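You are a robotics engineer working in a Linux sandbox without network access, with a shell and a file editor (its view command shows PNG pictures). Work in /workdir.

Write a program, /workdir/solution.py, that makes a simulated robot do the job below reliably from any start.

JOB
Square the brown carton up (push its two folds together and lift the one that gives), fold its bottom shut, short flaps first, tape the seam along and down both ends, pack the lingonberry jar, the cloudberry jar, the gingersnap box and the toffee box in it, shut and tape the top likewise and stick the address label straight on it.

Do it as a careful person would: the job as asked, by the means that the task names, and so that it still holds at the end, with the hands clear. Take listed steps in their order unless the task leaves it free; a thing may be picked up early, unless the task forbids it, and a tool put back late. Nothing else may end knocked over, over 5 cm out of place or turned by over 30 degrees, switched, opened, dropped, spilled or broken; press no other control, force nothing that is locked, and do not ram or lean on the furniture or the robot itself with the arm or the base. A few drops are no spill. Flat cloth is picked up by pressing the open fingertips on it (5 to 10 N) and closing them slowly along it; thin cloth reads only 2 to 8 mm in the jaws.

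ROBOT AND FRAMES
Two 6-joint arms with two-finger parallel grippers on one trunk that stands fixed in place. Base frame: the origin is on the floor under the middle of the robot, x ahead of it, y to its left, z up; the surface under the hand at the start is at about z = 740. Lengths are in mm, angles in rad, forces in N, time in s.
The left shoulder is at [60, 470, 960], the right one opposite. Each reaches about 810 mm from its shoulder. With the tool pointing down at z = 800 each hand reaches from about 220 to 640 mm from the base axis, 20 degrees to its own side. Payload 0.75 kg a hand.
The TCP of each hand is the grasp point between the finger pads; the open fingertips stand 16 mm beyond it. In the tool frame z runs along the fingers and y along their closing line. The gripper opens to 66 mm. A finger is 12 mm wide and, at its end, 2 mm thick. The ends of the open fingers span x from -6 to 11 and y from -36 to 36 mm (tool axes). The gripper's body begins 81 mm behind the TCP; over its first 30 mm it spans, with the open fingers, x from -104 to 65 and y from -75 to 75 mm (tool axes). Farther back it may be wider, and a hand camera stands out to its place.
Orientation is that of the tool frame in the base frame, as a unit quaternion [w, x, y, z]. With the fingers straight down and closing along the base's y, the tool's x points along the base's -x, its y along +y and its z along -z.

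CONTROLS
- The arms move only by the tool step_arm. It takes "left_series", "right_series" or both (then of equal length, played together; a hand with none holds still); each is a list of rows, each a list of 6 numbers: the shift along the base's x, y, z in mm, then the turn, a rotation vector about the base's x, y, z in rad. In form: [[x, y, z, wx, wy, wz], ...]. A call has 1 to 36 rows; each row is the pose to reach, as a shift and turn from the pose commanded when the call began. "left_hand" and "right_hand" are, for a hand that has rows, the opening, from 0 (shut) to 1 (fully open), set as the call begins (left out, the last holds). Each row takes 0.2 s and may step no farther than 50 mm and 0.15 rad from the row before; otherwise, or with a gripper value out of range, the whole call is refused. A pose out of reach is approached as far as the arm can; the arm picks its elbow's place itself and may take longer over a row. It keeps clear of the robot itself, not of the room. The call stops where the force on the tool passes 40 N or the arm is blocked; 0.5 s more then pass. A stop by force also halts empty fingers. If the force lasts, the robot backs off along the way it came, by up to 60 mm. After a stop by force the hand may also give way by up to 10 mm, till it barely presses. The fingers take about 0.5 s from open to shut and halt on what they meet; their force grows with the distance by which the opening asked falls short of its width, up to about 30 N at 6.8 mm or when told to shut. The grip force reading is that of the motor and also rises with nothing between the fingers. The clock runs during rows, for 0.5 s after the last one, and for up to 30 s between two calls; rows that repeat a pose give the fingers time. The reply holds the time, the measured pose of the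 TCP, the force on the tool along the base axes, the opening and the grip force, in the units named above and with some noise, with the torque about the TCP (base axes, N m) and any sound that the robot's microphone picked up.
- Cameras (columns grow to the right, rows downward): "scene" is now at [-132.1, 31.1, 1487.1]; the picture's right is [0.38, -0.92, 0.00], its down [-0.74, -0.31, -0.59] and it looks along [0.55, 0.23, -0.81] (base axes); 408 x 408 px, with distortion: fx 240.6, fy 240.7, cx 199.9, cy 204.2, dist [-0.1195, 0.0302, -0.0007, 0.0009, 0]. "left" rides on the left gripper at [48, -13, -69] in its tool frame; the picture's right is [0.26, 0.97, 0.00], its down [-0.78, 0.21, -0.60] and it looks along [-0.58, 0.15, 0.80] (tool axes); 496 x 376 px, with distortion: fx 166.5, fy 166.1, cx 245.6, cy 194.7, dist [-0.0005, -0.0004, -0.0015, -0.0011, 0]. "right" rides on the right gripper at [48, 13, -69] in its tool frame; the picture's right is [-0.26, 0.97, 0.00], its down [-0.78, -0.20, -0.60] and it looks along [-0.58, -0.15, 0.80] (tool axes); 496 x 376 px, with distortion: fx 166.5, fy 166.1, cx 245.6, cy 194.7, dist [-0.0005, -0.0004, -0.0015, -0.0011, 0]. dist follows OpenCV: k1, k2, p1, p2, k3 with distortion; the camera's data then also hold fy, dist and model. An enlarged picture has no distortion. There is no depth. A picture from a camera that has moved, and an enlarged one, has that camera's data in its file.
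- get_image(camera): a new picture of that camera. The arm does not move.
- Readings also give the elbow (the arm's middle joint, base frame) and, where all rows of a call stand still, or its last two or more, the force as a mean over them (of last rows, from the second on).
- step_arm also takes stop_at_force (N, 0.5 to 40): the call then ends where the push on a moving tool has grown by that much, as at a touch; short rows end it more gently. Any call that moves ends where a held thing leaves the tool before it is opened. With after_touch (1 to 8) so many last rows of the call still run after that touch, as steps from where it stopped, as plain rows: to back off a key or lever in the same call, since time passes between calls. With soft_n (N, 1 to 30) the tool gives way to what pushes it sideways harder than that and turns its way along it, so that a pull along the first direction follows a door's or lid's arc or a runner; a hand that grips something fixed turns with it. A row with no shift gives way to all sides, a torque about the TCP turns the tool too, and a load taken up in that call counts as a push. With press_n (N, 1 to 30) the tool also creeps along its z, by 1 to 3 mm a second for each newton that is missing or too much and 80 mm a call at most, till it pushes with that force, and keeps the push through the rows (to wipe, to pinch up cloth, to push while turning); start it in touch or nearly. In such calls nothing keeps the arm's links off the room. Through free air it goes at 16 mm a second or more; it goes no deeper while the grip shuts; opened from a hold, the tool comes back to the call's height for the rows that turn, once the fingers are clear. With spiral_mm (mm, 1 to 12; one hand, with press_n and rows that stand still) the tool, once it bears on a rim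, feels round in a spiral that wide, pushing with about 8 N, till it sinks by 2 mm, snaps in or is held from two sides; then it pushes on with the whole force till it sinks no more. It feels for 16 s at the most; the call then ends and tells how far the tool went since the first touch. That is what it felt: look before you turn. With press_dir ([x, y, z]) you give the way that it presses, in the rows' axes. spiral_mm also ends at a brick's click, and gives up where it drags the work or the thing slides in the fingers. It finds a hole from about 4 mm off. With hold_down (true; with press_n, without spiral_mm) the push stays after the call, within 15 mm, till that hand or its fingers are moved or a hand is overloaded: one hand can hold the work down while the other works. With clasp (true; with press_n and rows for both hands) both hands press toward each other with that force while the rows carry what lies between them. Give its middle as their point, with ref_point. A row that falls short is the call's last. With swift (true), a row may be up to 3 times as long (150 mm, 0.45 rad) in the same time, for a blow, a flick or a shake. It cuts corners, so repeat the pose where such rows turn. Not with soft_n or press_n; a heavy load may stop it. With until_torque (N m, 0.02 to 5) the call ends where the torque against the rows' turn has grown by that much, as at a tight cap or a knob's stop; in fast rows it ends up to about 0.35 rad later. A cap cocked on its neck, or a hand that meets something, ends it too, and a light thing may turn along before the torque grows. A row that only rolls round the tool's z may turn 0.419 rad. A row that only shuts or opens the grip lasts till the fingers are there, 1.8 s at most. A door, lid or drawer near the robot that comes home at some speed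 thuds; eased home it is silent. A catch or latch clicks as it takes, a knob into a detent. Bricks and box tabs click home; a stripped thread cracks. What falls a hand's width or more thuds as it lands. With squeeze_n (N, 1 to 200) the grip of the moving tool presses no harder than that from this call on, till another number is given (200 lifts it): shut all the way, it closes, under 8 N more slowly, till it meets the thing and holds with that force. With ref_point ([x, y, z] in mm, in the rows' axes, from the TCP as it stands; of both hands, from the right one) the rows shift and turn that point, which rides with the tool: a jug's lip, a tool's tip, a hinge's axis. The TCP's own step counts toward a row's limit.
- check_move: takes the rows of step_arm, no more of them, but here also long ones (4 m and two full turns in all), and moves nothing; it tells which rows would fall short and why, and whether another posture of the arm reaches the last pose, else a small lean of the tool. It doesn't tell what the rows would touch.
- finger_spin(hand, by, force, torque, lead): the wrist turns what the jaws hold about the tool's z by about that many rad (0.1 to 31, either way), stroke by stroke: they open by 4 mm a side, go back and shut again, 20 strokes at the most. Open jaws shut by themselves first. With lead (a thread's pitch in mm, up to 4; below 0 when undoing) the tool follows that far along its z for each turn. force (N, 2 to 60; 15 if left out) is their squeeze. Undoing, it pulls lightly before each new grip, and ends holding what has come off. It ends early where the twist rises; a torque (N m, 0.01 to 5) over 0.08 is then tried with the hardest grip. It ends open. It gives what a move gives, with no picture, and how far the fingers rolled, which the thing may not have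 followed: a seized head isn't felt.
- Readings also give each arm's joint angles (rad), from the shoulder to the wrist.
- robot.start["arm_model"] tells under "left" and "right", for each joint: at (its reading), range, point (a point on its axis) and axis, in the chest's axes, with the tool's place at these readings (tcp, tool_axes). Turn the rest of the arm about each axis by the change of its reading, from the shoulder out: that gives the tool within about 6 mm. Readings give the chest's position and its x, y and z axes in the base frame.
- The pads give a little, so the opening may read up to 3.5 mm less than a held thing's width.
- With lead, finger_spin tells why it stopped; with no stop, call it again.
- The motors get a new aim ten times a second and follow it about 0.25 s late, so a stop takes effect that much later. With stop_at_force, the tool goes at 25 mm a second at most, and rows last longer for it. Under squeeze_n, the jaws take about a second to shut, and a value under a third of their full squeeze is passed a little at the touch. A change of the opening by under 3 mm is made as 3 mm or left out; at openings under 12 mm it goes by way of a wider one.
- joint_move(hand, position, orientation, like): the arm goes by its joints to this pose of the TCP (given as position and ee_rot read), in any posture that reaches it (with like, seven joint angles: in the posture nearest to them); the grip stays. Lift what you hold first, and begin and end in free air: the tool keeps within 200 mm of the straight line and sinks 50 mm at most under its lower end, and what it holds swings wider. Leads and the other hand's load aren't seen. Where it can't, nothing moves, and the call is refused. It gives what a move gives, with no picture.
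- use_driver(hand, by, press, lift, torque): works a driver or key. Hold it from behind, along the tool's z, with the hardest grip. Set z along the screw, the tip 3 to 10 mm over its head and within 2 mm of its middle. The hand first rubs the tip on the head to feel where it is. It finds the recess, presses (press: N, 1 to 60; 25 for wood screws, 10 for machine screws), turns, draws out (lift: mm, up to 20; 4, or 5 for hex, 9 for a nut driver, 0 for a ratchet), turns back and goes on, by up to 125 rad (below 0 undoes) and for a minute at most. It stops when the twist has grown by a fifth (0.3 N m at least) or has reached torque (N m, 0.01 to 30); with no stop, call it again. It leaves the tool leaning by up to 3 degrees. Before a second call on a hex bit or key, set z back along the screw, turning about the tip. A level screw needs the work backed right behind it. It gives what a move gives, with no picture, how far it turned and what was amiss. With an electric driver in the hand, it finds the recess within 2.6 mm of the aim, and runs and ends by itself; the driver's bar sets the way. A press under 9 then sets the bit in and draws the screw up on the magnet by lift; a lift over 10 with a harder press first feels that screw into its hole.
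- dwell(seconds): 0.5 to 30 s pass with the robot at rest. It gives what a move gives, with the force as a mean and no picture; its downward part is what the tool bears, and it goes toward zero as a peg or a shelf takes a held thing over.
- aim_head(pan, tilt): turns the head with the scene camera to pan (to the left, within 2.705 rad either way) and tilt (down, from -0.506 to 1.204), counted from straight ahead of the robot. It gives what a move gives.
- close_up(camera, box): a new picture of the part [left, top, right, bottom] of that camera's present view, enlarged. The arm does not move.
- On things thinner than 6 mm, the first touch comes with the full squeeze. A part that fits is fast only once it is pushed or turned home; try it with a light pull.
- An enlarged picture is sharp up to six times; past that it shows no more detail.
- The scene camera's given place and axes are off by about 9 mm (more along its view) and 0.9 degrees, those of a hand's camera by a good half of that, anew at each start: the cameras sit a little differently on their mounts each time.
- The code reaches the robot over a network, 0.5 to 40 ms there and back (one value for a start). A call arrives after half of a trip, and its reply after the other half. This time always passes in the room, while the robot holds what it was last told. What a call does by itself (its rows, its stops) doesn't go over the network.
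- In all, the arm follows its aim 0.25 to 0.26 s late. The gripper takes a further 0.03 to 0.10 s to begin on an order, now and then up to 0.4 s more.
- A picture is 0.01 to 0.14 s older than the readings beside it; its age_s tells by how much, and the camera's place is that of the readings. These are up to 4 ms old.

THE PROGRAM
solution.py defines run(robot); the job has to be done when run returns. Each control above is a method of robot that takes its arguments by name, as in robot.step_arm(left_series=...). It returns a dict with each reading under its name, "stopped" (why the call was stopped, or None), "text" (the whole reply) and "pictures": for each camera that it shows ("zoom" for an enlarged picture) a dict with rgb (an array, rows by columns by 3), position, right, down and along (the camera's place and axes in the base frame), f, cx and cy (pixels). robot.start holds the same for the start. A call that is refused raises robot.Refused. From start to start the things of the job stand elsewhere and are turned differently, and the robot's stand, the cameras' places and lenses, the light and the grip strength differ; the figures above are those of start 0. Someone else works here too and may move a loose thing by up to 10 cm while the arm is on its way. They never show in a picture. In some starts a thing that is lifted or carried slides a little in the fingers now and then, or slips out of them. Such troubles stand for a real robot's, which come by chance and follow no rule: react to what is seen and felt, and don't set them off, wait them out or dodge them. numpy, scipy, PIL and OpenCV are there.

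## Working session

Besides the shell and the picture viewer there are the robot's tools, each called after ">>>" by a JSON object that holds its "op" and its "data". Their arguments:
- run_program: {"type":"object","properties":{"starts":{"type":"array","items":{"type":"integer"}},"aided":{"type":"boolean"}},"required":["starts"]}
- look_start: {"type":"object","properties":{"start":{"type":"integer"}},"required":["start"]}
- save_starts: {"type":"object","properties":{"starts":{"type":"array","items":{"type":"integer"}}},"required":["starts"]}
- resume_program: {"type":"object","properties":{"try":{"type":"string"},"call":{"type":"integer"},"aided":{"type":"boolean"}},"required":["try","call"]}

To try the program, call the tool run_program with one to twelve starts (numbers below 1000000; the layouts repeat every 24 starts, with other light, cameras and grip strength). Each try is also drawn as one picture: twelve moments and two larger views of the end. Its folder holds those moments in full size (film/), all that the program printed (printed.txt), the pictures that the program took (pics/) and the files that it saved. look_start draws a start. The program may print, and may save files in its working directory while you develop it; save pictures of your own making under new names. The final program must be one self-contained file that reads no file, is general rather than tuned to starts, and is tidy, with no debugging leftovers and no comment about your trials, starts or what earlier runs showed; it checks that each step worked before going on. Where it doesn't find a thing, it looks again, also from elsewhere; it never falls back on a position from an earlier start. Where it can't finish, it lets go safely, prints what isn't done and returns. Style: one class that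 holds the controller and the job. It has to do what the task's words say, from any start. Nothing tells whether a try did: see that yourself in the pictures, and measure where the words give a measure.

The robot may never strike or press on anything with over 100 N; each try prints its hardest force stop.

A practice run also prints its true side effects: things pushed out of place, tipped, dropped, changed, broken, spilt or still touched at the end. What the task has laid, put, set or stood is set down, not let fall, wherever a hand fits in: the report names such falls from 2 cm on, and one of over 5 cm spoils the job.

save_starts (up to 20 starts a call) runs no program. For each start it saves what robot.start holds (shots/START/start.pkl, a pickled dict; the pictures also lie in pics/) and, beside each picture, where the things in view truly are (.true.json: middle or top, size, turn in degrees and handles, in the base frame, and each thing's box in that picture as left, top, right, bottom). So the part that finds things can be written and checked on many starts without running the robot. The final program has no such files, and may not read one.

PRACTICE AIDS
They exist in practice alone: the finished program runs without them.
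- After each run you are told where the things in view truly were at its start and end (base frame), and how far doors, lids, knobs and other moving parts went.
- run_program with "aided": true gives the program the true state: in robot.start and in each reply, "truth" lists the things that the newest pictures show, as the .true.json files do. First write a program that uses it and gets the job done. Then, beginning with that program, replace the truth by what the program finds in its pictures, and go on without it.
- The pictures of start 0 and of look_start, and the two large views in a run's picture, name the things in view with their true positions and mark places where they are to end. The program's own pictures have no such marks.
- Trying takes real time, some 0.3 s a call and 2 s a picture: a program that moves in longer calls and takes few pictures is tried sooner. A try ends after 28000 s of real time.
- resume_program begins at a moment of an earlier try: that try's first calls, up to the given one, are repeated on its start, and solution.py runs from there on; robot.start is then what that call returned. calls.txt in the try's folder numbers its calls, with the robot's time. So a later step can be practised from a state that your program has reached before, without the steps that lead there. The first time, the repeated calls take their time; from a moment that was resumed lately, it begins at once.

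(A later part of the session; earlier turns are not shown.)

```bash
cd /workdir; ls; ls dev; wc -l dev/c*.py; cat dev/c0_geom.py
```

```text
__pycache__
dev
pics
runs
shots
solution.py
start0
007_start20.pkl
007_start8.pkl
a.txt
b.txt
c0_geom.py
c1_motion.py
c2_cal.py
c3_plan.py
c4_shape.py
cal.py
cal8.pkl
dev.py
drag16.pkl
e1.py
e10.py
e11.py
e12.py
e13.py
e14.py
e15.py
e16.py
e17.py
e18.py
e19.py
e2.py
e20.py
e21.py
e22.py
e23.py
e24.py
e25.py
e26.py
e27.py
e28.py
e29.py
e3.py
e30.py
e31.py
e32.py
e4.py
e5.py
e7.py
e8.py
e9.py
fit.py
fr.py
grip13.pkl
hold36.pkl
hover37.pkl
lay.py
lib.py
mk.py
mk.sh
mock.py
mont.py
old
p1.py
p2.py
p3.py
pre41.pkl
sf32.pkl
sf35.pkl
sq24.pkl
st32.pkl
sv.py
t1.py
t2.py
t80.pkl
taped40.pkl
tools.py
top37.pkl
vert13.pkl
wt.py
xv.py
  264 dev/c0_geom.py
  178 dev/c1_motion.py
  129 dev/c2_cal.py
  169 dev/c3_plan.py
  197 dev/c4_shape.py
   60 dev/cal.py
  997 total
import math

import cv2
import numpy as np
from scipy.optimize import least_squares
from scipy.spatial.transform import Rotation

HANDS = ('left', 'right')
SIDE = {'left': -1, 'right': 1}
OTHER = {'left': 'right', 'right': 'left'}
TABLE = 740.0
ITEMS = ('gingersnap box', 'toffee box', 'lingonberry jar', 'cloudberry jar')
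UP = np.array([0.0, 0.0, 1.0])
DOWN = np.diag([-1.0, 1.0, -1.0])
FLANGE = np.array([[0.0, 0.0, 1.0], [0.0, 1.0, 0.0], [-1.0, 0.0, 0.0]])
JOINT_RANGE = np.array([[-3.054, 3.054], [-1.815, 1.221], [0.035, 3.106],
                        [-3.054, 3.054], [-1.832, 2.199], [-3.054, 3.054]])
TIP = 16.0                                  # fingertips beyond the TCP


class Failed(Exception):
    """A step of the job can't be done."""


def vec(*values):
    return np.array(values, float)


def unit(v):
    return np.asarray(v, float) / np.linalg.norm(v)


def turn(rotvec):
    return cv2.Rodrigues(np.asarray(rotvec, float))[0]


def turn_of(matrix):
    return Rotation.from_matrix(matrix).as_rotvec()


def about(axis, degrees):
    """Rotation matrices about a coordinate axis, for one angle or many."""
    angle = np.radians(degrees)
    i, j = (axis + 1) % 3, (axis + 2) % 3
    m = np.zeros(np.shape(angle) + (3, 3))
    m[..., axis, axis] = 1
    m[..., i, i] = m[..., j, j] = np.cos(angle)
    m[..., j, i] = np.sin(angle)
    m[..., i, j] = -m[..., j, i]
    return m


def rx(degrees):
    return about(0, degrees)


def ry(degrees):
    return about(1, degrees)


def rz(degrees):
    return about(2, degrees)


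def cos(degrees):
    return math.cos(math.radians(degrees))


def sin(degrees):
    return math.sin(math.radians(degrees))


def bearing(v):
    return math.degrees(math.atan2(v[1], v[0]))


def wrap(degrees, period=360.0):
    return (degrees + period / 2) % period - period / 2


def tool(heading, dip=90.0, roll=0.0):
    """Tool axes for fingers that point along a heading, `dip` degrees below level.
    At roll 0 the jaws close sideways and the hand's camera is underneath."""
    return rz(heading) @ ry(dip - 90) @ DOWN @ rz(roll)


def reaching(point, axes, spot):
    """The tool pose that puts its `spot` (tool axes) at a point."""
    return point - axes @ np.asarray(spot, float), axes


def raised(pose, by):
    return pose[0] + by * UP, pose[1]


def backed(pose, by):
    return pose[0] - by * pose[1][:, 2], pose[1]


def within(frame, pose):
    """A pose that is given in a frame (origin, axes), in the base frame."""
    return frame[0] + frame[1] @ pose[0], frame[1] @ pose[1]


def relative(frame, pose):
    return frame[1].T @ (pose[0] - frame[0]), frame[1].T @ pose[1]


def carrier(thing, grasp):
    """The tool pose that brings a held thing, which lies at `grasp` in the tool's frame, to a pose."""
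    axes = thing[1] @ grasp[1].T
    return thing[0] - axes @ grasp[0], axes


def shoulder_of(hand):
    return vec(60, -470 * SIDE[hand], 960)


def arm_frames(hand, q):
    """Elbow, wrist, the axes of upper arm, forearm and rolled forearm, and the tool's axes."""
    a, side = np.degrees(q), SIDE[hand]
    upper = rz(side * a[..., 0]) @ ry(a[..., 1])
    fore = upper @ ry(a[..., 2] - 90)
    rolled = fore @ rx(side * a[..., 3])
    elbow = shoulder_of(hand) + upper @ vec(60, 0, 300)
    return elbow, elbow + 300 * fore[..., 0], upper, fore, rolled, rolled @ ry(a[..., 4]) @ rx(side * a[..., 5]) @ FLANGE


def forward(hand, q):
    _, wrist, _, _, _, axes = arm_frames(hand, q)
    return wrist + 200 * axes[..., 2], axes


def inverse(hand, position, axes, bend):
    """Joint angles for tool poses, with the wrist bent to the side `bend`, and how far (in mm) they are from a limit."""
    w = position - 200 * axes[..., 2] - shoulder_of(hand)
    upper, crank, length = math.hypot(60, 300), math.atan2(60, 300), np.linalg.norm(w, axis=-1)
    span = np.clip(length, 50, upper + 299.9)
    yaw = np.arctan2(w[..., 1], w[..., 0])
    q2 = (np.arctan2(np.hypot(w[..., 0], w[..., 1]), w[..., 2]) - crank
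          - np.arccos((upper**2 + span**2 - 9e4) / (2 * upper * span)))
    q3 = math.pi + crank - np.arccos((upper**2 + 9e4 - span**2) / (600 * upper))
    m = np.swapaxes(rz(np.degrees(yaw)) @ ry(np.degrees(q2 + q3) - 90), -1, -2) @ axes @ FLANGE.T
    q = np.stack([SIDE[hand] * yaw, q2, q3, SIDE[hand] * np.arctan2(bend * m[..., 1, 0], -bend * m[..., 2, 0]),
                  bend * np.arccos(np.clip(m[..., 0, 0], -1, 1)),
                  SIDE[hand] * np.arctan2(bend * m[..., 0, 1], bend * m[..., 0, 2])], axis=-1)
    free = np.minimum(q - JOINT_RANGE[:, 0], JOINT_RANGE[:, 1] - q).min(axis=-1)
    return q, np.minimum(upper + 294 - length, 150 * np.minimum(free - 0.06, np.abs(q[..., 4]) - 0.1))


def subdivide(paths, stride, swing):
    """Poses along straight lines through each hand's poses, the hands in step: positions and axes."""
    length = max(len(p) for p in paths.values())
    lines = {}
    for hand, path in paths.items():
        path = list(path) + [path[-1]] * (length + (length == 1) - len(path))
        p, r = np.array([x[0] for x in path]), np.array([x[1] for x in path])
        lines[hand] = p, r, np.diff(p, axis=0), turn_of(r[1:] @ np.swapaxes(r[:-1], 1, 2))
    counts = np.max([np.maximum(np.linalg.norm(d, axis=1) / stride, np.linalg.norm(w, axis=1) / swing)
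                     for _, _, d, w in lines.values()], axis=0)
    counts = np.maximum(1, np.ceil(counts - 1e-6)).astype(int)
    leg = np.r_[0, np.repeat(np.arange(len(counts)), counts)]
    part = np.concatenate([[0]] + [np.arange(1, n + 1) / n for n in counts])[:, None]
    return {h: (p[leg] + d[leg] * part, Rotation.from_rotvec(w[leg] * part).as_matrix() @ r[leg])
            for h, (p, r, d, w) in lines.items()}


def joint_axes(hand, q):
    """A point on each joint's axis, and the axes' directions."""
    elbow, wrist, upper, fore, rolled, axes = arm_frames(hand, q)
    side, shoulder = SIDE[hand], shoulder_of(hand)
    return (np.array([shoulder, shoulder, elbow, wrist, wrist, wrist]),
            np.array([side * UP, upper[:, 1], upper[:, 1], side * fore[:, 0], rolled[:, 1], side * axes[:, 2]]))


def joint_torques(pivots, directions, point, force):
    """The torque (N m) of a force at a point about each joint."""
    return (np.cross(point - pivots, force) * directions).sum(axis=1) / 1000


def arm_weight(hand, q):
    pivots, directions = joint_axes(hand, q)
    shoulder, elbow, wrist = pivots[1:4]
    masses = ((0.8, shoulder + 0.7 * (elbow - shoulder), 1), (0.75, elbow + 0.6 * (wrist - elbow), 2),
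              (0.72, wrist + forward(hand, q)[1] @ vec(-8, 0, 90), 5))
    return sum(joint_torques(pivots, directions, at, -9.81 * mass * UP) * (np.arange(6) <= link) for mass, at, link in masses)


def block(low, high):
    """A box as its middle, axes and half sizes."""
    low, high = vec(*low), vec(*high)
    return (low + high) / 2, np.eye(3), np.abs(high - low) / 2


def placed(frame, boxes):
    return [(*within(frame, b), b[2]) for b in boxes]


def skin(boxes, step):
    """Points on the faces of boxes."""
    points = []
    for middle, axes, half in boxes:
        grid = np.stack(np.meshgrid(*[np.linspace(-1, 1, 2 + int(2 * h / step)) for h in half]), -1).reshape(-1, 3)
        points.append(middle + (grid[np.abs(grid).max(axis=1) > 0.999] * half) @ axes.T)
    return np.concatenate(points)


def gaps(points, boxes, far=60.0):
    """For each set of points its least distance from the boxes, below zero inside them."""
    least = np.full(len(points), far)
    low, high = points.min(axis=1), points.max(axis=1)
    for middle, axes, half in boxes:
        extent = np.abs(axes) @ half + far
        near = ((low < middle + extent) & (high > middle - extent)).all(axis=1)
        if near.any():
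            d = np.abs((points[near] - middle) @ axes) - half
            outside = np.maximum(d, 0)
            distance = np.sqrt(np.einsum('ijk,ijk->ij', outside, outside))
            distance += np.minimum(np.maximum(np.maximum(d[..., 0], d[..., 1]), d[..., 2]), 0)
            least[near] = np.minimum(least[near], distance.min(axis=1))
    return least


def project(view, points):
    p = np.atleast_2d(points) - view['position']
    depth = np.maximum(p @ view['along'], 1e-3)
    x, y = p @ view['right'] / depth, p @ view['down'] / depth
    if 'dist' in view:
        k1, k2, p1, p2, k3 = view['dist']
        r2 = np.minimum(x * x + y * y, 4.0)
        gain = 1 + r2 * (k1 + r2 * (k2 + r2 * k3))
        x, y = (x * gain + 2 * p1 * x * y + p2 * (r2 + 2 * x * x),
                y * gain + p1 * (r2 + 2 * y * y) + 2 * p2 * x * y)
    return np.column_stack([view['f'] * x + view['cx'], view.get('fy', view['f']) * y + view['cy']])


def rays(view, pixels):
    pixels = np.atleast_2d(np.asarray(pixels, float))
    n = (pixels - (view['cx'], view['cy'])) / (view['f'], view.get('fy', view['f']))
    if 'dist' in view:
        n = cv2.undistortPoints(n[:, None, :], np.eye(3), np.asarray(view['dist'], float))[:, 0, :]
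    d = n[:, :1] * view['right'] + n[:, 1:] * view['down'] + view['along']
    return d / np.linalg.norm(d, axis=1, keepdims=True)


def on_level(view, pixels, z):
    d = rays(view, pixels)
    return view['position'] + d * ((z - view['position'][2]) / d[:, 2])[:, None]


def displaced(view, position, rotation):
    """The same picture, taken from `position` by the camera turned by `rotation`."""
    return {**view, 'position': position, **{k: rotation @ view[k] for k in ('right', 'down', 'along')}}


def resample(view, origin, across, along, size):
    """The picture as it falls on a plane: pixel (u, v) shows origin + u * across + v * along."""
    u, v = np.meshgrid(np.arange(size[0]), np.arange(size[1]))
    points = origin + u.reshape(-1, 1) * across + v.reshape(-1, 1) * along
    pixels = np.clip(project(view, points), -50, 5000).astype(np.float32).reshape(size[1], size[0], 2)
    return cv2.remap(view['rgb'], pixels, None, cv2.INTER_LINEAR)
```

```bash
cd /workdir; cat dev/c1_motion.py dev/c2_cal.py
```

```text
class Motion:
    SAG = vec(0, -3.3, -1.1, 0, 0, 0) / 1000              # rad for each N m of the arm's weight
    RUB = vec(2.2, 7.0, 7.5, 3.0, 3.0, 2.6) / 1000        # rad that a joint trails its command
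    GIVE = vec(4, 4, 6, 37, 37, 60) / 1000                # rad for each N m of a load
    RUB_LOADED = vec(0, 1.5, 0, 0, 0, 0) / 1000           # and more for each N m

    def init_motion(self, robot):
        self.robot = robot
        self.reading = robot.start
        self.joint_error = {h: np.zeros(6) for h in HANDS}
        self.mount_error = {c: np.zeros(6) for c in HANDS + ('scene',)}
        self.aim, self.sent, self.slack, self.trim = {}, {}, {}, {}
        self.load = {h: None for h in HANDS}
        self.opening = {h: 66.0 for h in HANDS}
        self.held = {h: [] for h in HANDS}
        self.world = {}
        for hand in HANDS:
            self.restart(hand)
            self.resync(hand)

    # ------------------------------------------------------------------ arms

    def call(self, name, **arguments):
        reply = getattr(self.robot, name)(**arguments)
        if 'left_position' in reply:
            self.reading = reply
        return reply

    def read_joints(self, hand):
        return np.delete(np.array(self.reading[hand + '_joint angles'], float), 2)

    def joints(self, hand):
        return self.read_joints(hand) + self.joint_error[hand]

    def pose(self, hand):
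        return forward(hand, self.joints(hand))

    def aimed(self, hand):
        return forward(hand, self.aim[hand])

    def width(self, hand):
        return self.reading[hand + '_gripper_width']

    def restart(self, hand):
        """Take the arm's present pose as the commanded one."""
        self.aim[hand] = self.joints(hand)
        self.sent[hand] = self.read_joints(hand)
        self.slack[hand] = np.zeros(6)
        self.trim[hand] = np.zeros(6)

    def resync(self, hand):
        """In free air: reckon the commanded pose anew from the reading."""
        self.aim[hand] = self.joints(hand)
        self.trim[hand] = np.zeros(6)
        self.sent[hand] = self.order(hand, self.aim[hand])

    def order(self, hand, q):
        """The joint command that brings the soft, rubbing joints to the true angles q."""
        self.slack[hand] = np.clip(self.slack[hand] + (q - self.aim[hand]) / 0.002, -1, 1)
        self.trim[hand] = self.trim[hand] * np.exp(-np.abs(q - self.aim[hand]) / 0.08)
        self.aim[hand] = q
        weight = arm_weight(hand, q)
        rubbing = self.slack[hand] * (self.RUB + self.RUB_LOADED * np.abs(weight))
        bearing_load = 0.0
        if self.load[hand] is not None:
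            spot, force = self.load[hand]
            position, axes = forward(hand, q)
            bearing_load = -self.GIVE * joint_torques(*joint_axes(hand, q), position + axes @ spot, force)
        return q - self.joint_error[hand] + self.SAG * weight + bearing_load + rubbing + self.trim[hand]

    def send(self, orders, grips=None, **options):
        """Play lists of joint commands; says whether the arms went through without a stop."""
        hands = list(orders)
        self.opening.update(grips or {})
        last = {h: self.sent[h] for h in hands}
        rows = []
        for step in zip(*orders.values()):
            step = dict(zip(hands, step))
            parts = max(self.row_count(h, last[h], step[h]) for h in hands)
            rows += [{h: last[h] + (step[h] - last[h]) * (k + 1) / parts for h in hands} for k in range(parts)]
            last = step
        while rows:
            series = {h: [] for h in hands}
            begin = {h: forward(h, self.sent[h]) for h in hands}
            count = 0
            for row in rows[:36]:
                poses = {h: forward(h, row[h]) for h in hands}
                turns = {h: turn_of(poses[h][1] @ begin[h][1].T) for h in hands}
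                if max(np.linalg.norm(t) for t in turns.values()) > 2.8:
                    break
                for h in hands:
                    series[h].append([float(v) for v in (*(poses[h][0] - begin[h][0]), *turns[h])])
                count += 1
            arguments = {h + '_series': series[h] for h in hands}
            arguments.update({h + '_hand': float(np.clip(w / 66.0, 0, 1)) for h, w in (grips or {}).items()})
            if self.call('step_arm', **arguments, **options)['stopped']:
                for h in hands:
                    self.restart(h)
                return False
            self.sent.update(rows[count - 1])
            rows = rows[count:]
        return True

    @staticmethod
    def row_count(hand, q0, q1):
        p, r = forward(hand, np.linspace(q0, q1, 7))
        turns = turn_of(r[1:] @ np.swapaxes(r[:-1], 1, 2))
        return max(1, math.ceil(6 * max(np.linalg.norm(np.diff(p, axis=0), axis=1).max() / 46,
                                        np.linalg.norm(turns, axis=1).max() / 0.138)))

    def play(self, tracks, grips=None, rest=0, **options):
        """Play lists of true joint angles, one list a hand; the shorter list waits at its end."""
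        length = max(len(t) for t in tracks.values()) + rest
        orders = {h: [self.order(h, t[min(i, len(t) - 1)]) for i in range(length)] for h, t in tracks.items()}
        return self.send(orders, grips, **options)

    def trace(self, paths, stride=20.0, swing=0.09):
        """Joint tracks along straight lines through poses (position, axes), the hands in step."""
        tracks = {}
        for hand, poses in subdivide({h: [self.aimed(h), *p] for h, p in paths.items()}, stride, swing).items():
            track, room = inverse(hand, *poses, np.sign(self.aim[hand][4]))
            if room[1:].min() < min(-5, room[0] - 1) or np.abs(np.diff(track, axis=0)).max() > 1.2:
                raise Failed(f'the {hand} hand cannot reach {np.round(paths[hand][-1][0])}')
            tracks[hand] = list(track[1:])
        return tracks

    def follow(self, paths, stride=20.0, swing=0.09, grips=None, **options):
        return self.play(self.trace(paths, stride, swing), grips, **options)

    def move(self, hand, position, axes=None, grip=None, **options):
        axes = self.aimed(hand)[1] if axes is None else axes
        return self.follow({hand: [(position, axes)]}, grips=None if grip is None else {hand: grip}, **options)

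    def shift(self, hand, by, **options):
        return self.move(hand, self.aimed(hand)[0] + by, **options)

    def grip(self, grips, rows=3, **options):
        return self.send({h: [self.sent[h]] * rows for h in grips}, grips, **options)

    def lag(self, hand):
        """How far the TCP is behind its aim."""
        return self.aimed(hand)[0] - self.pose(hand)[0]

    def settle(self, *hands, within=1.0):
        """In free air: take out what is left between aim and reading."""
        for _ in range(3):
            off = [h for h in hands if np.linalg.norm(self.lag(h)) > within
                   or np.abs(self.aim[h] - self.joints(h)).max() > 0.012 * within]
            if not off:
                return
            orders = {}
            for h in off:
                miss = self.aim[h] - self.joints(h)
                moving = np.abs(miss) > 0.0012
                self.trim[h] = self.trim[h] + np.where(moving, miss, 0)
                self.slack[h] = np.where(moving, np.sign(miss), self.slack[h])
                orders[h] = [self.order(h, self.aim[h])] * 2
            self.send(orders)

    # --------------------------------------------------------------- cameras

    def corrected(self, camera, picture, q=None, joint_error=None, mount=None):
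        """A picture with its camera's true place."""
        mount = self.mount_error[camera] if mount is None else mount
        if camera == 'scene':
            axes = np.column_stack([picture['right'], picture['down'], picture['along']])
            return displaced(picture, picture['position'] + axes @ mount[:3], axes @ turn(mount[3:]) @ axes.T)
        q = self.read_joints(camera) if q is None else q
        joint_error = self.joint_error[camera] if joint_error is None else joint_error
        (p0, r0), (p1, r1) = forward(camera, q), forward(camera, q + joint_error)
        return displaced(picture, p1 + r1 @ (r0.T @ (picture['position'] - p0) + mount[:3]), r1 @ turn(mount[3:]) @ r0.T)

    def picture(self, camera):
        return self.call('get_image', camera=camera)['pictures'][camera]

    def enlarged(self, camera, box):
        return self.call('close_up', camera=camera, box=[int(round(v)) for v in box])['pictures']['zoom']


class Calib:
    MAP_ORIGIN, MAP_STEP, MAP_SIZE = vec(900, 720, TABLE), 1.5, (1040, 480)

    # ----------------------------------------------------------- calibration

    def table_map(self, view):
        return resample(view, self.MAP_ORIGIN, vec(0, -self.MAP_STEP, 0), vec(-self.MAP_STEP, 0, 0), self.MAP_SIZE)

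    def map_points(self, pixels):
        return self.MAP_ORIGIN - self.MAP_STEP * np.column_stack([pixels[:, 1], pixels[:, 0], 0 * pixels[:, 0]])

    @staticmethod
    def grain(image):
        """The wood's pattern without the shading, and where there is wood."""
        f = image.astype(np.float32) + 4
        wood = (f[..., 0] > 1.08 * f[..., 1]) & (f[..., 1] > 1.05 * f[..., 2]) & (f[..., 0] > 35)
        wood = cv2.erode(wood.astype(np.uint8), np.ones((5, 5), np.uint8)).astype(np.float32)
        level = np.log(f[..., 1] + f[..., 2]) * wood
        fine, coarse = (cv2.GaussianBlur(level, (0, 0), s) / (cv2.GaussianBlur(wood, (0, 0), s) + 1e-4) for s in (1, 6))
        return np.clip(fine - coarse, -0.1, 0.1) * wood, wood

    def match_grain(self, reference, view, search):
        """Pixels of a hand's picture, and the points of the table's map that they show."""
        pattern, wood = self.grain(self.table_map(view))
        half, pairs = 14, []
        edge = half + search
        for v in range(edge, self.MAP_SIZE[1] - edge, 12):
            for u in range(edge, self.MAP_SIZE[0] - edge, 12):
                patch = np.s_[v - half:v + half + 1, u - half:u + half + 1]
                away = self.MAP_ORIGIN - self.MAP_STEP * vec(v, u, 0) - view['position']
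                if math.hypot(away[0], away[1]) > -1.8 * away[2] or wood[patch].mean() < 0.95:
                    continue
                score = cv2.matchTemplate(reference[v - edge:v + edge + 1, u - edge:u + edge + 1], pattern[patch],
                                          cv2.TM_CCOEFF_NORMED)
                _, best, _, (i, j) = cv2.minMaxLoc(score)
                if best < 0.55 or not (0 < i < 2 * search and 0 < j < 2 * search):
                    continue
                bend_u, bend_v = 2 * best - score[j, i - 1] - score[j, i + 1], 2 * best - score[j - 1, i] - score[j + 1, i]
                if min(bend_u, bend_v) > 0.01:
                    pairs.append((u, v, u + i - search + (score[j, i + 1] - score[j, i - 1]) / (2 * bend_u),
                                  v + j - search + (score[j + 1, i] - score[j - 1, i]) / (2 * bend_v)))
        return np.array(pairs, float).reshape(-1, 4)

    def register(self, reference, view, search):
        """Tie a hand's picture to the table's map: pixels and map points, or None."""
        x = np.zeros(6)
        for reach in (search, 8, 4):
            current = displaced(view, view['position'] + x[:3], turn(x[3:]))
            pairs = self.match_grain(reference, current, reach)
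            if len(pairs) < 12:
                return None
            pixels, points = project(current, self.map_points(pairs[:, :2])), self.map_points(pairs[:, 2:])
            good = np.ones(len(pairs), bool)
            if reach == search:
                good = cv2.estimateAffine2D(pairs[:, :2].copy(), pairs[:, 2:].copy(), ransacReprojThreshold=3)[1][:, 0] > 0

            def misses(x, keep):
                return project(displaced(view, view['position'] + x[:3], turn(x[3:])), points[keep]) - pixels[keep]

            x = least_squares(lambda x: np.r_[misses(x, good).ravel(), x[:3] / 30, x[3:] / 0.1], x, loss='cauchy',
                              f_scale=0.6, x_scale=[1, 1, 1, 0.004, 0.004, 0.004]).x
        good = np.linalg.norm(misses(x, slice(None)), axis=1) < 1.0
        if good.sum() < max(14, 0.5 * len(good)):
            return None
        keep = np.flatnonzero(good)[np.linspace(0, good.sum() - 1, min(30, good.sum())).astype(int)]
        return pixels[keep], points[keep]

    def adjust(self, overview, ties):
        """Fit the joints' and the cameras' errors to all the ties between the hands' pictures and the overview."""
        spread = np.r_[6, 6, 14, [0.011] * 3, *[np.r_[0.02, 0.015, 0.015, [0.04] * 3, 4, 4, 6, [0.007] * 3]] * 2]

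        def misses(x):
            scene = self.corrected('scene', overview, mount=x[:6])
            out = [x / spread]
            for hand, picture, q, pixels, scene_pixels in ties:
                own = x[6:18] if hand == 'left' else x[18:]
                view = self.corrected(hand, picture, q, own[:6], own[6:])
                out.append((project(view, on_level(scene, scene_pixels, TABLE)) - pixels).ravel() / 3)
            return np.concatenate(out)

        first = np.r_[self.mount_error['scene'], *[np.r_[self.joint_error[h], self.mount_error[h]] for h in HANDS]]
        fit = least_squares(misses, first, loss='soft_l1', f_scale=0.5, x_scale=spread)
        self.mount_error['scene'] = fit.x[:6]
        for hand, own in zip(HANDS, (fit.x[6:18], fit.x[18:])):
            self.aim[hand] = self.aim[hand] + own[:6] - self.joint_error[hand]
            self.joint_error[hand], self.mount_error[hand] = own[:6], own[6:]
        return 3 * np.median(np.abs(fit.fun[len(spread):]))

    def calibrate(self):
        """The hands' cameras and the head's camera look at the same wood from several postures."""
        self.park(*HANDS)
        self.call('aim_head', pan=0.0, tilt=0.85)
        overview = self.picture('scene')
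        self.tiles = []
        mosaic = np.zeros(self.MAP_SIZE[::-1] + (3,), np.uint8)
        for y in (380, -30, -440):
            u, v = project(overview, vec(470, y, TABLE))[0]
            u = np.clip(u, 63, overview['rgb'].shape[1] - 63)
            self.tiles.append(self.enlarged('scene', (u - 62, v - 62, u + 62, v + 62)))
            part = self.table_map(self.tiles[-1])
            seen = cv2.erode(part.max(axis=2), np.ones((5, 5), np.uint8)) > 0
            mosaic[seen] = part[seen]
        reference, _ = self.grain(mosaic)
        ties = []
        postures = ((420, 440, 960, 0, 85, 0), (430, 330, 940, 50, 60, 10), (400, 400, 930, 30, 70, 95),
                    (330, 190, 940, 85, 65, 60), (400, 170, 930, 65, 50, -20), (470, 300, 920, 20, 55, -85),
                    (500, 450, 900, -20, 65, -60), (380, 330, 910, 80, 95, 0), (420, 260, 930, 95, 35, 100))
        for x, y, z, heading, dip, roll in postures:
            self.travel({h: self.posture(h, (vec(x, -s * y, z), tool(s * heading, dip, -s * roll))) for h, s in SIDE.items()})
            for hand in HANDS:
                picture = self.picture(hand)
                known = any(t[0] == hand for t in ties)
                guess = self.corrected(hand, picture)
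                drift = self.corrected('scene', overview)
                centre = np.r_[guess['position'][:2], TABLE]
                offset = on_level(overview, project(drift, centre), TABLE)[0] - centre
                guess['position'] = guess['position'] + offset
                found = self.register(reference, guess, 20 if known else 40)
                print(hand, None if found is None else len(found[0]))
                if found is not None:
                    ties.append((hand, picture, self.read_joints(hand), found[0], project(overview, found[1])))
            if ties:
                miss = self.adjust(overview, ties)
        self.ties, self.overview = ties, overview
        print('miss', miss)
        if min(sum(t[0] == h for t in ties) for h in HANDS) < 4 or miss > 2.0:
            raise Failed('the hands could not be calibrated on the table')
```

```bash
cd /workdir; cat dev/c3_plan.py dev/c4_shape.py
```

```text
class Planner:
    BODY = [block((-300, -640, 0), (178, 640, 838))] + [block((-90, y - 110, 800), (135, y + 110, 1000)) for y in (-470, 470)]
    PALM = [block((-38, -76, -101), (19, 76, -76)), block((-115, -22, -141), (-38, 22, -95)),
            block((19, -30, -92), (65, 30, -72)), block((-32, -38, -137), (24, 38, -101)),
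            block((-28, -30, -225), (28, 30, -137))]
    PALM_SKIN = skin(PALM, 26)
    FOREARM = skin([block((-30, -32, -28), (290, 32, 28))], 45)

    # -------------------------------------------------------------- planning

    @staticmethod
    def finger_points(opening):
        """Points on the fingers, and which of them belong to the tips."""
        points = []
        for z in (16, 4, -8, -21, -34, -48, -62, -76):
            low, high = np.interp(z, (-57, 16), (-27, -6)), np.interp(z, (-57, 16), (27, 11))
            for y in (opening / 2, min(76, opening / 2 + 3 + 0.466 * (16 - z))):
                points += [(x, s * y, z) for x in (low, high) for s in (1, -1)]
        points = np.array(points)
        return points, points[:, 2] > -25

    def arm_boxes(self, hand, q, opening=None, held=None):
        elbow, _, upper, fore, _, _ = arm_frames(hand, q)
        half = (self.opening[hand] if opening is None else opening) / 2
        fingers = [block((-13, -half - 14, -10), (16, half + 14, 16)), block((-27, -half - 38, -76), (27, half + 38, -10))]
        return (placed(forward(hand, q), self.PALM + fingers + (self.held[hand] if held is None else held))
                + placed((elbow, fore), [block((-35, -35, -32), (300, 35, 32))])
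                + placed((shoulder_of(hand), upper), [block((-35, -50, 0), (80, 50, 330))]))

    def obstacles(self, *without):
        return self.BODY + [b for name, boxes in self.world.items() if name not in without for b in boxes]

    def clearance(self, hand, track, avoid, touch=None, opening=None, held=None):
        """The arm's least distance from the boxes and the table at each posture.
        With `touch`, the fingertips and what they hold may meet those boxes and the table."""
        elbow, wrist, _, fore, _, axes = arm_frames(hand, np.asarray(track))
        fingers, tips = self.finger_points(self.opening[hand] if opening is None else opening)
        held = self.held[hand] if held is None else held
        ends = np.concatenate([fingers[tips]] + ([skin(held, 24)] if held else []))
        turned = np.swapaxes(axes, 1, 2)
        origin = (wrist + 200 * axes[..., 2])[:, None]
        body = origin + np.concatenate([fingers[~tips], self.PALM_SKIN]) @ turned
        ends = origin + ends @ turned
        forearm = elbow[:, None] + self.FOREARM @ np.swapaxes(fore, 1, 2)
        strict = avoid + list(touch or ())
        least = np.min([gaps(body, strict), gaps(forearm, strict), body[..., 2].min(axis=1) - TABLE,
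                        gaps(ends, avoid)], axis=0)
        return least if touch is not None else np.minimum(least, ends[..., 2].min(axis=1) - TABLE)

    def rate(self, paths, avoid, touch=None, openings=None, held=None, beat=-np.inf, bends=None):
        """How well the hands can follow their poses: the least room (mm) to limits and obstacles, and the tracks."""
        openings, held, score, tracks = openings or {}, held or {}, 40.0, {}
        options = {}
        for hand, poses in subdivide(paths, 30, 0.17).items():
            options[hand] = []
            for bend in (bends[hand],) if bends else (1, -1):
                track, room = inverse(hand, *poses, bend)
                room = room.min() - 60 * max(0.0, np.abs(np.diff(track, axis=0)).max() - 0.5) - 4 * (bend < 0)
                options[hand].append((room, bend, track))
            score = min(score, max(options[hand])[0])
        for hand, found in options.items():
            if score <= beat:
                return score, None
            tracks[hand] = max(found)[2]
            score = min(score, self.clearance(hand, tracks[hand], avoid, touch, openings.get(hand), held.get(hand)).min())
        if len(tracks) == 2 and score > beat:
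            for k in np.unique(np.linspace(0, len(tracks['left']) - 1, 6).astype(int)):
                right = self.arm_boxes('right', tracks['right'][k], openings.get('right'), held.get('right'))
                score = min(score, 12 + self.clearance('left', tracks['left'][k:k + 1], [], right, openings.get('left'), []).min())
        return score, tracks

    def choose(self, variants, avoid, touch=None, enough=20.0, **options):
        """The best of (key, paths) pairs, or the first with enough room: its room, key, paths and tracks."""
        best = (-np.inf, None, None, None)
        for key, paths in variants:
            score, tracks = self.rate(paths, avoid, touch, beat=best[0] + 0.5, **options)
            if score > best[0] + 0.5:
                best = (score, key, paths, tracks)
                if score >= enough:
                    break
        return best

    def free_way(self, hand, goal, avoid, opening):
        """Postures from the arm's present one to `goal` between which it is clear of everything."""
        start = self.aim[hand]
        ends = np.minimum(self.clearance(hand, [start, goal], avoid, opening=opening) - 1.5, 28)
        tips = forward(hand, np.array([start, goal]))[0]

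        def clear(a, b):
            way = np.linspace(a, b, 2 + int(np.abs((b - a) * (1.3, 1.3, 1, 0.5, 0.6, 0.4)).sum() / 0.04))
            away = np.linalg.norm(forward(hand, way)[0][:, None] - tips, axis=2)
            need = np.minimum((ends + np.maximum(away - 15, 0) / 6).min(axis=1), 28)
            for part in (slice(None, None, 5), slice(None)):
                if (self.clearance(hand, way[part], avoid, opening=opening) < need[part]).any():
                    return False
            return True

        def exits(q):
            """Postures just above or behind one."""
            pose, found = forward(hand, q), [q]
            for up, back in ((50, 0), (0, 60), (60, 60), (130, 0), (130, 90), (220, 40)):
                near, room = inverse(hand, *raised(backed(pose, back), up), np.sign(q[4]))
                if room > 0 and np.abs(near - q).max() < 1.2:
                    found.append(near)
            found += [q + vec(0, -lift, 0, 0, 0, 0) for lift in (0.2, 0.45, 0.8) if q[1] - lift > -1.2]
            return [e for e in found if e is q or clear(q, e)]

        def length(way):
            return np.abs(np.diff(way, axis=0) * (1.3, 1.3, 1, 0.5, 0.6, 0.5)).max(axis=1).sum() + 0.03 * len(way)

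        if clear(start, goal):
            return [goal]
        first, last = exits(start), exits(goal)
        for way in sorted(([start, a, b, goal] for a in first for b in last), key=length):
            if clear(way[1], way[2]):
                return way[1:]
        random = np.random.default_rng(1)
        for attempt in range(400):
            a, b = first[random.integers(len(first))], last[random.integers(len(last))]
            middle = (a + b) / 2 + vec(0, -0.35, 0, 0, 0, 0) + random.normal(size=6) * (0.15 + attempt / 500)
            middle = np.clip(middle, JOINT_RANGE[:, 0] + 0.2, JOINT_RANGE[:, 1] - 0.2)
            if self.clearance(hand, [middle], avoid, opening=opening)[0] > 28 and clear(a, middle) and clear(middle, b):
                return [a, middle, b, goal]
        raise Failed(f'the {hand} arm finds no free way')

    def sweep(self, hand, way, pace):
        """A track through postures, easing in and out."""
        way = np.array([self.aim[hand], *way])
        fine = np.concatenate([way[:1]] + [np.linspace(a, b, 25)[1:] for a, b in zip(way, way[1:])])
        p, r = forward(hand, fine)
        steps = np.max([np.linalg.norm(np.diff(p, axis=0), axis=1) / 42, np.abs(np.diff(fine, axis=0)).max(axis=1) / 0.14,
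                        np.linalg.norm(turn_of(r[1:] @ np.swapaxes(r[:-1], 1, 2)), axis=1) / 0.125], axis=0)
        rows = np.r_[0, np.cumsum(steps + 1e-6)] / pace
        marks = np.r_[np.linspace(0, rows[-1], math.ceil(rows[-1]) + 1)[1:-1], rows[-1] - min(0.3, rows[-1] / 3), rows[-1]]
        return list(np.column_stack([np.interp(marks, rows, fine[:, j]) for j in range(6)]))

    def travel(self, goals, grips=None, pace=1.0, without=()):
        """Go to joint angles through free air, both arms at once where they keep clear of each other."""
        grips = grips or {}
        avoid = self.obstacles(*without)
        widths = {h: max(self.opening[h], grips.get(h, 0)) for h in HANDS}
        if len(goals) == 2:
            tracks = {h: self.sweep(h, self.free_way(h, q, avoid, widths[h]), pace) for h, q in goals.items()}
            pairs = [[t[min(k, len(t) - 1)] for t in (tracks['left'], tracks['right'])]
                     for k in range(max(len(t) for t in tracks.values()))]
            apart = [self.clearance('left', [a], self.arm_boxes('right', b), opening=66)[0] for a, b in pairs]
            if min(apart) < min(25, apart[0] - 2, apart[-1] - 2):
                for hand in sorted(goals, key=lambda h: SIDE[h] * forward(h, goals[h])[0][1]):
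                    self.travel({hand: goals[hand]}, {hand: grips[hand]} if hand in grips else None, pace, without)
                return
        else:
            tracks = {h: self.sweep(h, self.free_way(h, q, avoid + self.arm_boxes(OTHER[h], self.aim[OTHER[h]]), widths[h]), pace)
                      for h, q in goals.items()}
        if not self.play(tracks, grips):
            raise Failed('an arm met something on its way')
        for hand, q in goals.items():
            if np.abs(self.joints(hand) - q).max() > 0.15:
                self.resync(hand)
                raise Failed(f'the {hand} arm did not get where it was sent')

    def posture(self, hand, pose):
        (q, room), (flipped, other) = inverse(hand, *pose, 1), inverse(hand, *pose, -1)
        if max(room, other) < 0:
            raise Failed(f'the {hand} hand cannot reach {np.round(pose[0])}')
        return q if room > 0 else flipped

    def park(self, *hands, pace=1.0):
        self.travel({h: self.posture(h, (vec(300, -520 * SIDE[h], 1090), DOWN)) for h in hands}, pace=pace)

CARD = 3.5
SIDES = ('near', 'right', 'far', 'left')
END = 103.5                                 # from the carton's middle to the outside of an end wall
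BOTTOM_UP, UPRIGHT = 175.0, 108.0           # height of the shut end above the table
ROLLER, ROLLER_RADIUS = vec(141.5, -50.5, 0), 12.0
GUN_HEIGHT = 29.0                           # of its middle plane when it lies on its side
GUN = [block((-153, -29, -18), (-14, -7, 18)), block((-14, -16, -27), (94, 33, 29)), block((16, -46, -27), (64, 63, 29)),
       block((-2, -34, -27), (82, 51, 29)), block((70, -45, -29), (135, -20, 29)), block((128, -63, -29), (154, -26, 29))]
GUN_PINCH = (vec(-38, -18, -4), tool(180))  # the hand on the handle, its camera toward the nose
GUN_GRASP = relative(GUN_PINCH, (np.zeros(3), np.eye(3)))


def lying_carton(x, y, yaw, lean=90.0, shut=False):
    """The carton on a long wall whose middle is at x, y; its `upper` end faces the robot."""
    floor = (vec(x, y, TABLE), rz(yaw))
    return {'floor': floor, 'frame': within(floor, (vec(70 * cos(lean), 0, CARD + 70 * sin(lean)), rx(90))), 'lean': lean,
            'upper': np.zeros(4), 'lower': np.full(4, 90.0 * shut), 'top': None}


def standing_carton(x, y, yaw, top, upper=(0, 0, 0, 0), lean=90.0):
    floor = (vec(x, y, TABLE), rz(yaw))
    return {'floor': floor, 'frame': raised(floor, top - 54), 'lean': lean, 'upper': vec(*upper),
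            'lower': np.full(4, 90.0 * (top == UPRIGHT)), 'top': top}


def carton_panels(carton):
    """Walls and flaps as boxes, by side and part."""
    slant = 70 * vec(cos(carton['lean']), sin(carton['lean']), 0)
    panels = {}
    for k, side in enumerate(SIDES):
        long, way = k % 2 == 0, 1 if k in (1, 2) else -1
        half, height = (100, 50.5) if long else (70, 47.0)
        wall = within(carton['frame'], (way * (slant if long else vec(100, 0, 0)),
                                        rz(180 * (k // 2) + (0 if long else carton['lean']))))
        panels[side, 'wall'] = placed(wall, [block((-half, -CARD, -height), (half, 0, height))])[0]
        for part, way in (('upper', 1), ('lower', -1)):
            hinge = within(wall, (way * height * UP, rx(-way * carton[part][k])))
            panels[side, part] = placed(hinge, [block((2.5 - half, -CARD, 0), (half - 2.5, 0, 70 * way))])[0]
    return panels


def carton_boxes(carton, *without):
    """The carton's panels, but for the upper flaps of the sides named."""
    return [b for (side, part), b in carton_panels(carton).items() if part != 'upper' or side not in without]


def on_floor(carton, poses):
    """A list of {hand: pose} in the carton's floor frame as a path for each hand."""
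    return {h: [within(carton['floor'], p[h]) for p in poses] for h in poses[0]}


def lifted(poses, by):
    return {h: raised(p, by) for h, p in poses.items()}


def facing(hand, dip, skew=0.0, roll=0.0):
    """Tool axes, in the carton's floor frame, of a hand that points at the carton from its own end."""
    return tool(90 + 90 * SIDE[hand] + skew, dip, roll)


def leading(axes, normal, spots):
    """Of the tool's spots the one that first meets a face with this normal."""
    return min(spots, key=lambda s: normal @ axes @ vec(*s))


class Moves:
    # ------------------------------------------------- the hands at the carton
    # Poses are in the carton's floor frame: x along it to the right, y away from the robot, z up from the table.

    @staticmethod
    def at_folds(lean, squeeze, across=0.0, height=None):
        """The left fingertips stop the left fold, and the right ones push the right fold up along its arc."""
        dip = np.interp(lean, (30, 80), (62, 42))
        stop = vec(-97 - np.interp(lean, (45, 88), (0, 5)) - 17 * sin(dip), across, 0.5)
        fold = vec(100 + 140 * cos(lean) - squeeze, across, 4 + 140 * sin(lean) if height is None else height)
        return {'left': reaching(stop, facing('left', dip), (11, 0, TIP)),
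                'right': reaching(fold, facing('right', 55), (-6, 0, TIP))}

    @staticmethod
    def over_square(lean, across=0.0):
        """The hands squeeze the carton past square, while it rocks up on its right lower edge."""
        rock = np.interp(lean, (108, 150), (0, 34))
        along, out = (vec(cos(a), 0, sin(a)) for a in (lean - rock, lean - rock + 90))
        edge = vec(100, across, 4)
        left = edge + 200 * vec(-cos(rock), 0, sin(rock)) + 11 * along + 0.5 * out
        right = edge + np.interp(lean, (115, 135), (140, 130)) * along + 3 * out
        return {'left': reaching(left, facing('left', np.interp(lean, (90, 112, 150), (42, 37, 15))), (-6, 0, TIP)),
                'right': reaching(right, facing('right', 55), (-6, 0, TIP))}

    @staticmethod
    def at_short_flaps(top, angle, skew=0.0):
        """The upper finger of each open hand on a short flap; the lower one stays outside the wall."""
        dip, radius = np.interp(angle, (90, 135, 145), (58, 66, 70)), np.interp(angle, (90, 105), (52, 50))
        poses = {}
        for hand, side in SIDE.items():
            axes = facing(hand, dip, skew * (hand == 'left'), 90 * side)
            upper = np.sign(axes[2, 1])
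            normal = vec(side * cos(angle), 0, sin(angle))
            point = vec(side * (100 - radius * sin(angle)), 0, top - 7 + radius * cos(angle)) + CARD * normal
            poses[hand] = reaching(point, axes, leading(axes, normal, [(2.5, y * upper, TIP) for y in (33, 35)]))
        return poses

    @staticmethod
    def at_long_flaps(top, angle, radius, skews, dip=50.0, inside=False):
        """The shut left hand on the near flap and the shut right hand on the far one."""
        poses = {}
        for (hand, side), skew in zip(SIDE.items(), skews):
            axes = facing(hand, dip, skew)
            normal = vec(0, side * cos(angle), sin(angle))
            point = vec(8 * side, side * (70 - radius * sin(angle)), top - CARD + radius * cos(angle))
            corners = [(x, y, TIP) for x in (-6, 11) for y in (-3, 3)]
            poses[hand] = (reaching(point, axes, leading(axes, -normal, corners)) if inside
                           else reaching(point + CARD * normal, axes, leading(axes, normal, corners)))
        return poses

    @staticmethod
    def on_top(top, x, height, skew=0.0, dip=45.0, y=0.0):
        """The open left hand astride the seam."""
        return {'left': reaching(vec(x, y, top + height), facing('left', dip, skew), (11, 0, TIP))}

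    @staticmethod
    def at_seam(grasp, x, z, lean):
        """The right hand with the gun's roller at x, z; at lean 0 the gun's nose points down."""
        axes = np.column_stack([(sin(lean), 0, -cos(lean)), (cos(lean), 0, sin(lean)), (0, -1, 0)])
        return {'right': carrier((vec(x, 0, z) - axes @ ROLLER, axes), grasp)}

    @staticmethod
    def at_end_walls(angle, squeeze, lift, away, roll):
        """Level hands clasp the carton near its shut bottom and roll it away from the robot."""
        held = vec(0, -50, 146)
        lowest = min((rx(-angle) @ (vec(0, y, z) - held))[2] for y in (-73.5, 73.5) for z in (0, BOTTOM_UP))
        return {h: reaching(vec(s * (END - squeeze), held[1] + away * angle / 90, lift - lowest),
                            facing(h, 2, 0, s * (angle - roll)), (0, 0, TIP)) for h, s in SIDE.items()}

    # ------------------------------------------------------------ the variants

    def short_flap_ways(self, carton):
        for skew in (0, 12):
            poses = [self.at_short_flaps(carton['top'], a, skew) for a in (-25, 30, 90, 135, 160)]
            yield skew, on_floor(carton, [lifted(poses[0], 55)] + poses)

    def long_flap_ways(self, carton):
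        for skews in ((25, 25), (25, 8), (12, 0)):
            start = min(carton['upper'][0], carton['upper'][2]) - 22
            poses = [self.at_long_flaps(carton['top'], a, r, skews) for a, r in ((start, 58), (0, 55), (45, 55), (95, 42))]
            yield skews, on_floor(carton, [lifted(poses[0], 50)] + poses)

    @staticmethod
    def gun_leans(top):
        return -76 if top == BOTTOM_UP else -66, 84

    def first_end_ways(self, carton, grasp):
        top, wall = carton['top'], END + ROLLER_RADIUS
        lean = self.gun_leans(top)[0]
        gun = [self.at_seam(grasp, *p) for p in ((wall + 25, top - 32, lean), (END, top - 32, lean), (END, top, lean),
                                                 (END - 10, top, -10), (25, top, 0))]
        for skew, dip in ((0, 45), (0, 37), (15, 37)):
            hold = self.on_top(top, -12, -12, skew, dip)
            yield (skew, dip), on_floor(carton, [{**hold, **g} for g in gun])

    def last_end_ways(self, carton, grasp):
        top, wall = carton['top'], END + ROLLER_RADIUS
        lean = self.gun_leans(top)[1]
        gun = [self.at_seam(grasp, *p) for p in ((-wall - 6, top, lean), (-END, top - 55, lean))]
        for x, skew, dip in ((10, 30, 50), (10, 45, 50), (10, 30, 40), (-15, 45, 40), (35, 30, 40), (10, 50, 35), (-15, 60, 35)):
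            hold = self.on_top(top, x, -12, skew, dip)
            yield (x, skew, dip), on_floor(carton, [{**hold, **g} for g in gun])

    def roll_over_ways(self, carton):
        for away in (170, 120, 220):
            for roll in (60, 30, 90):
                poses = [self.at_end_walls(0, -30, 40, away, roll)]
                poses += [self.at_end_walls(a, 4, 8 * (0 < a < 90), away, roll) for a in (0, 25, 50, 75, 90)]
                yield (away, roll), on_floor(carton, poses + [self.at_end_walls(90, -25, 40, away, roll)])

    def rate_spot(self, carton, beat):
        """How much room the hands have to shut and tape the carton where it stands."""
        shut = {**carton, 'upper': np.full(4, 90.0)}
        avoid = self.obstacles('carton', *(ITEMS if carton['top'] == UPRIGHT else ()))
        free = self.obstacles('carton', 'gun', *(ITEMS if carton['top'] == UPRIGHT else ()))
        gun = {'held': {'right': placed(GUN_GRASP, GUN)}, 'openings': {'left': 66, 'right': 22}}
        jobs = [('last', self.last_end_ways(shut, GUN_GRASP), free, carton_boxes(shut), gun),
                ('first', self.first_end_ways(shut, GUN_GRASP), free, carton_boxes(shut), gun),
                ('short', self.short_flap_ways(carton), avoid, [], {'openings': dict.fromkeys(HANDS, 66)}),
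                ('long', self.long_flap_ways(carton), avoid, [], {'openings': dict.fromkeys(HANDS, 0)})]
        if carton['top'] == BOTTOM_UP:
            jobs.append(('roll', self.roll_over_ways(shut), avoid, [], {'openings': dict.fromkeys(HANDS, 26)}))
        room = gaps(skin(carton_boxes(shut), 30)[None], self.obstacles('carton'))[0]
        self.notes = {'foot': round(room)}
        for name, ways, boxes, touch, options in jobs:
            if room <= beat:
                break
            best = self.choose(ways, boxes, touch, **options)
            self.notes[name] = round(best[0]), best[1]
            room = min(room, best[0])
        return room
```

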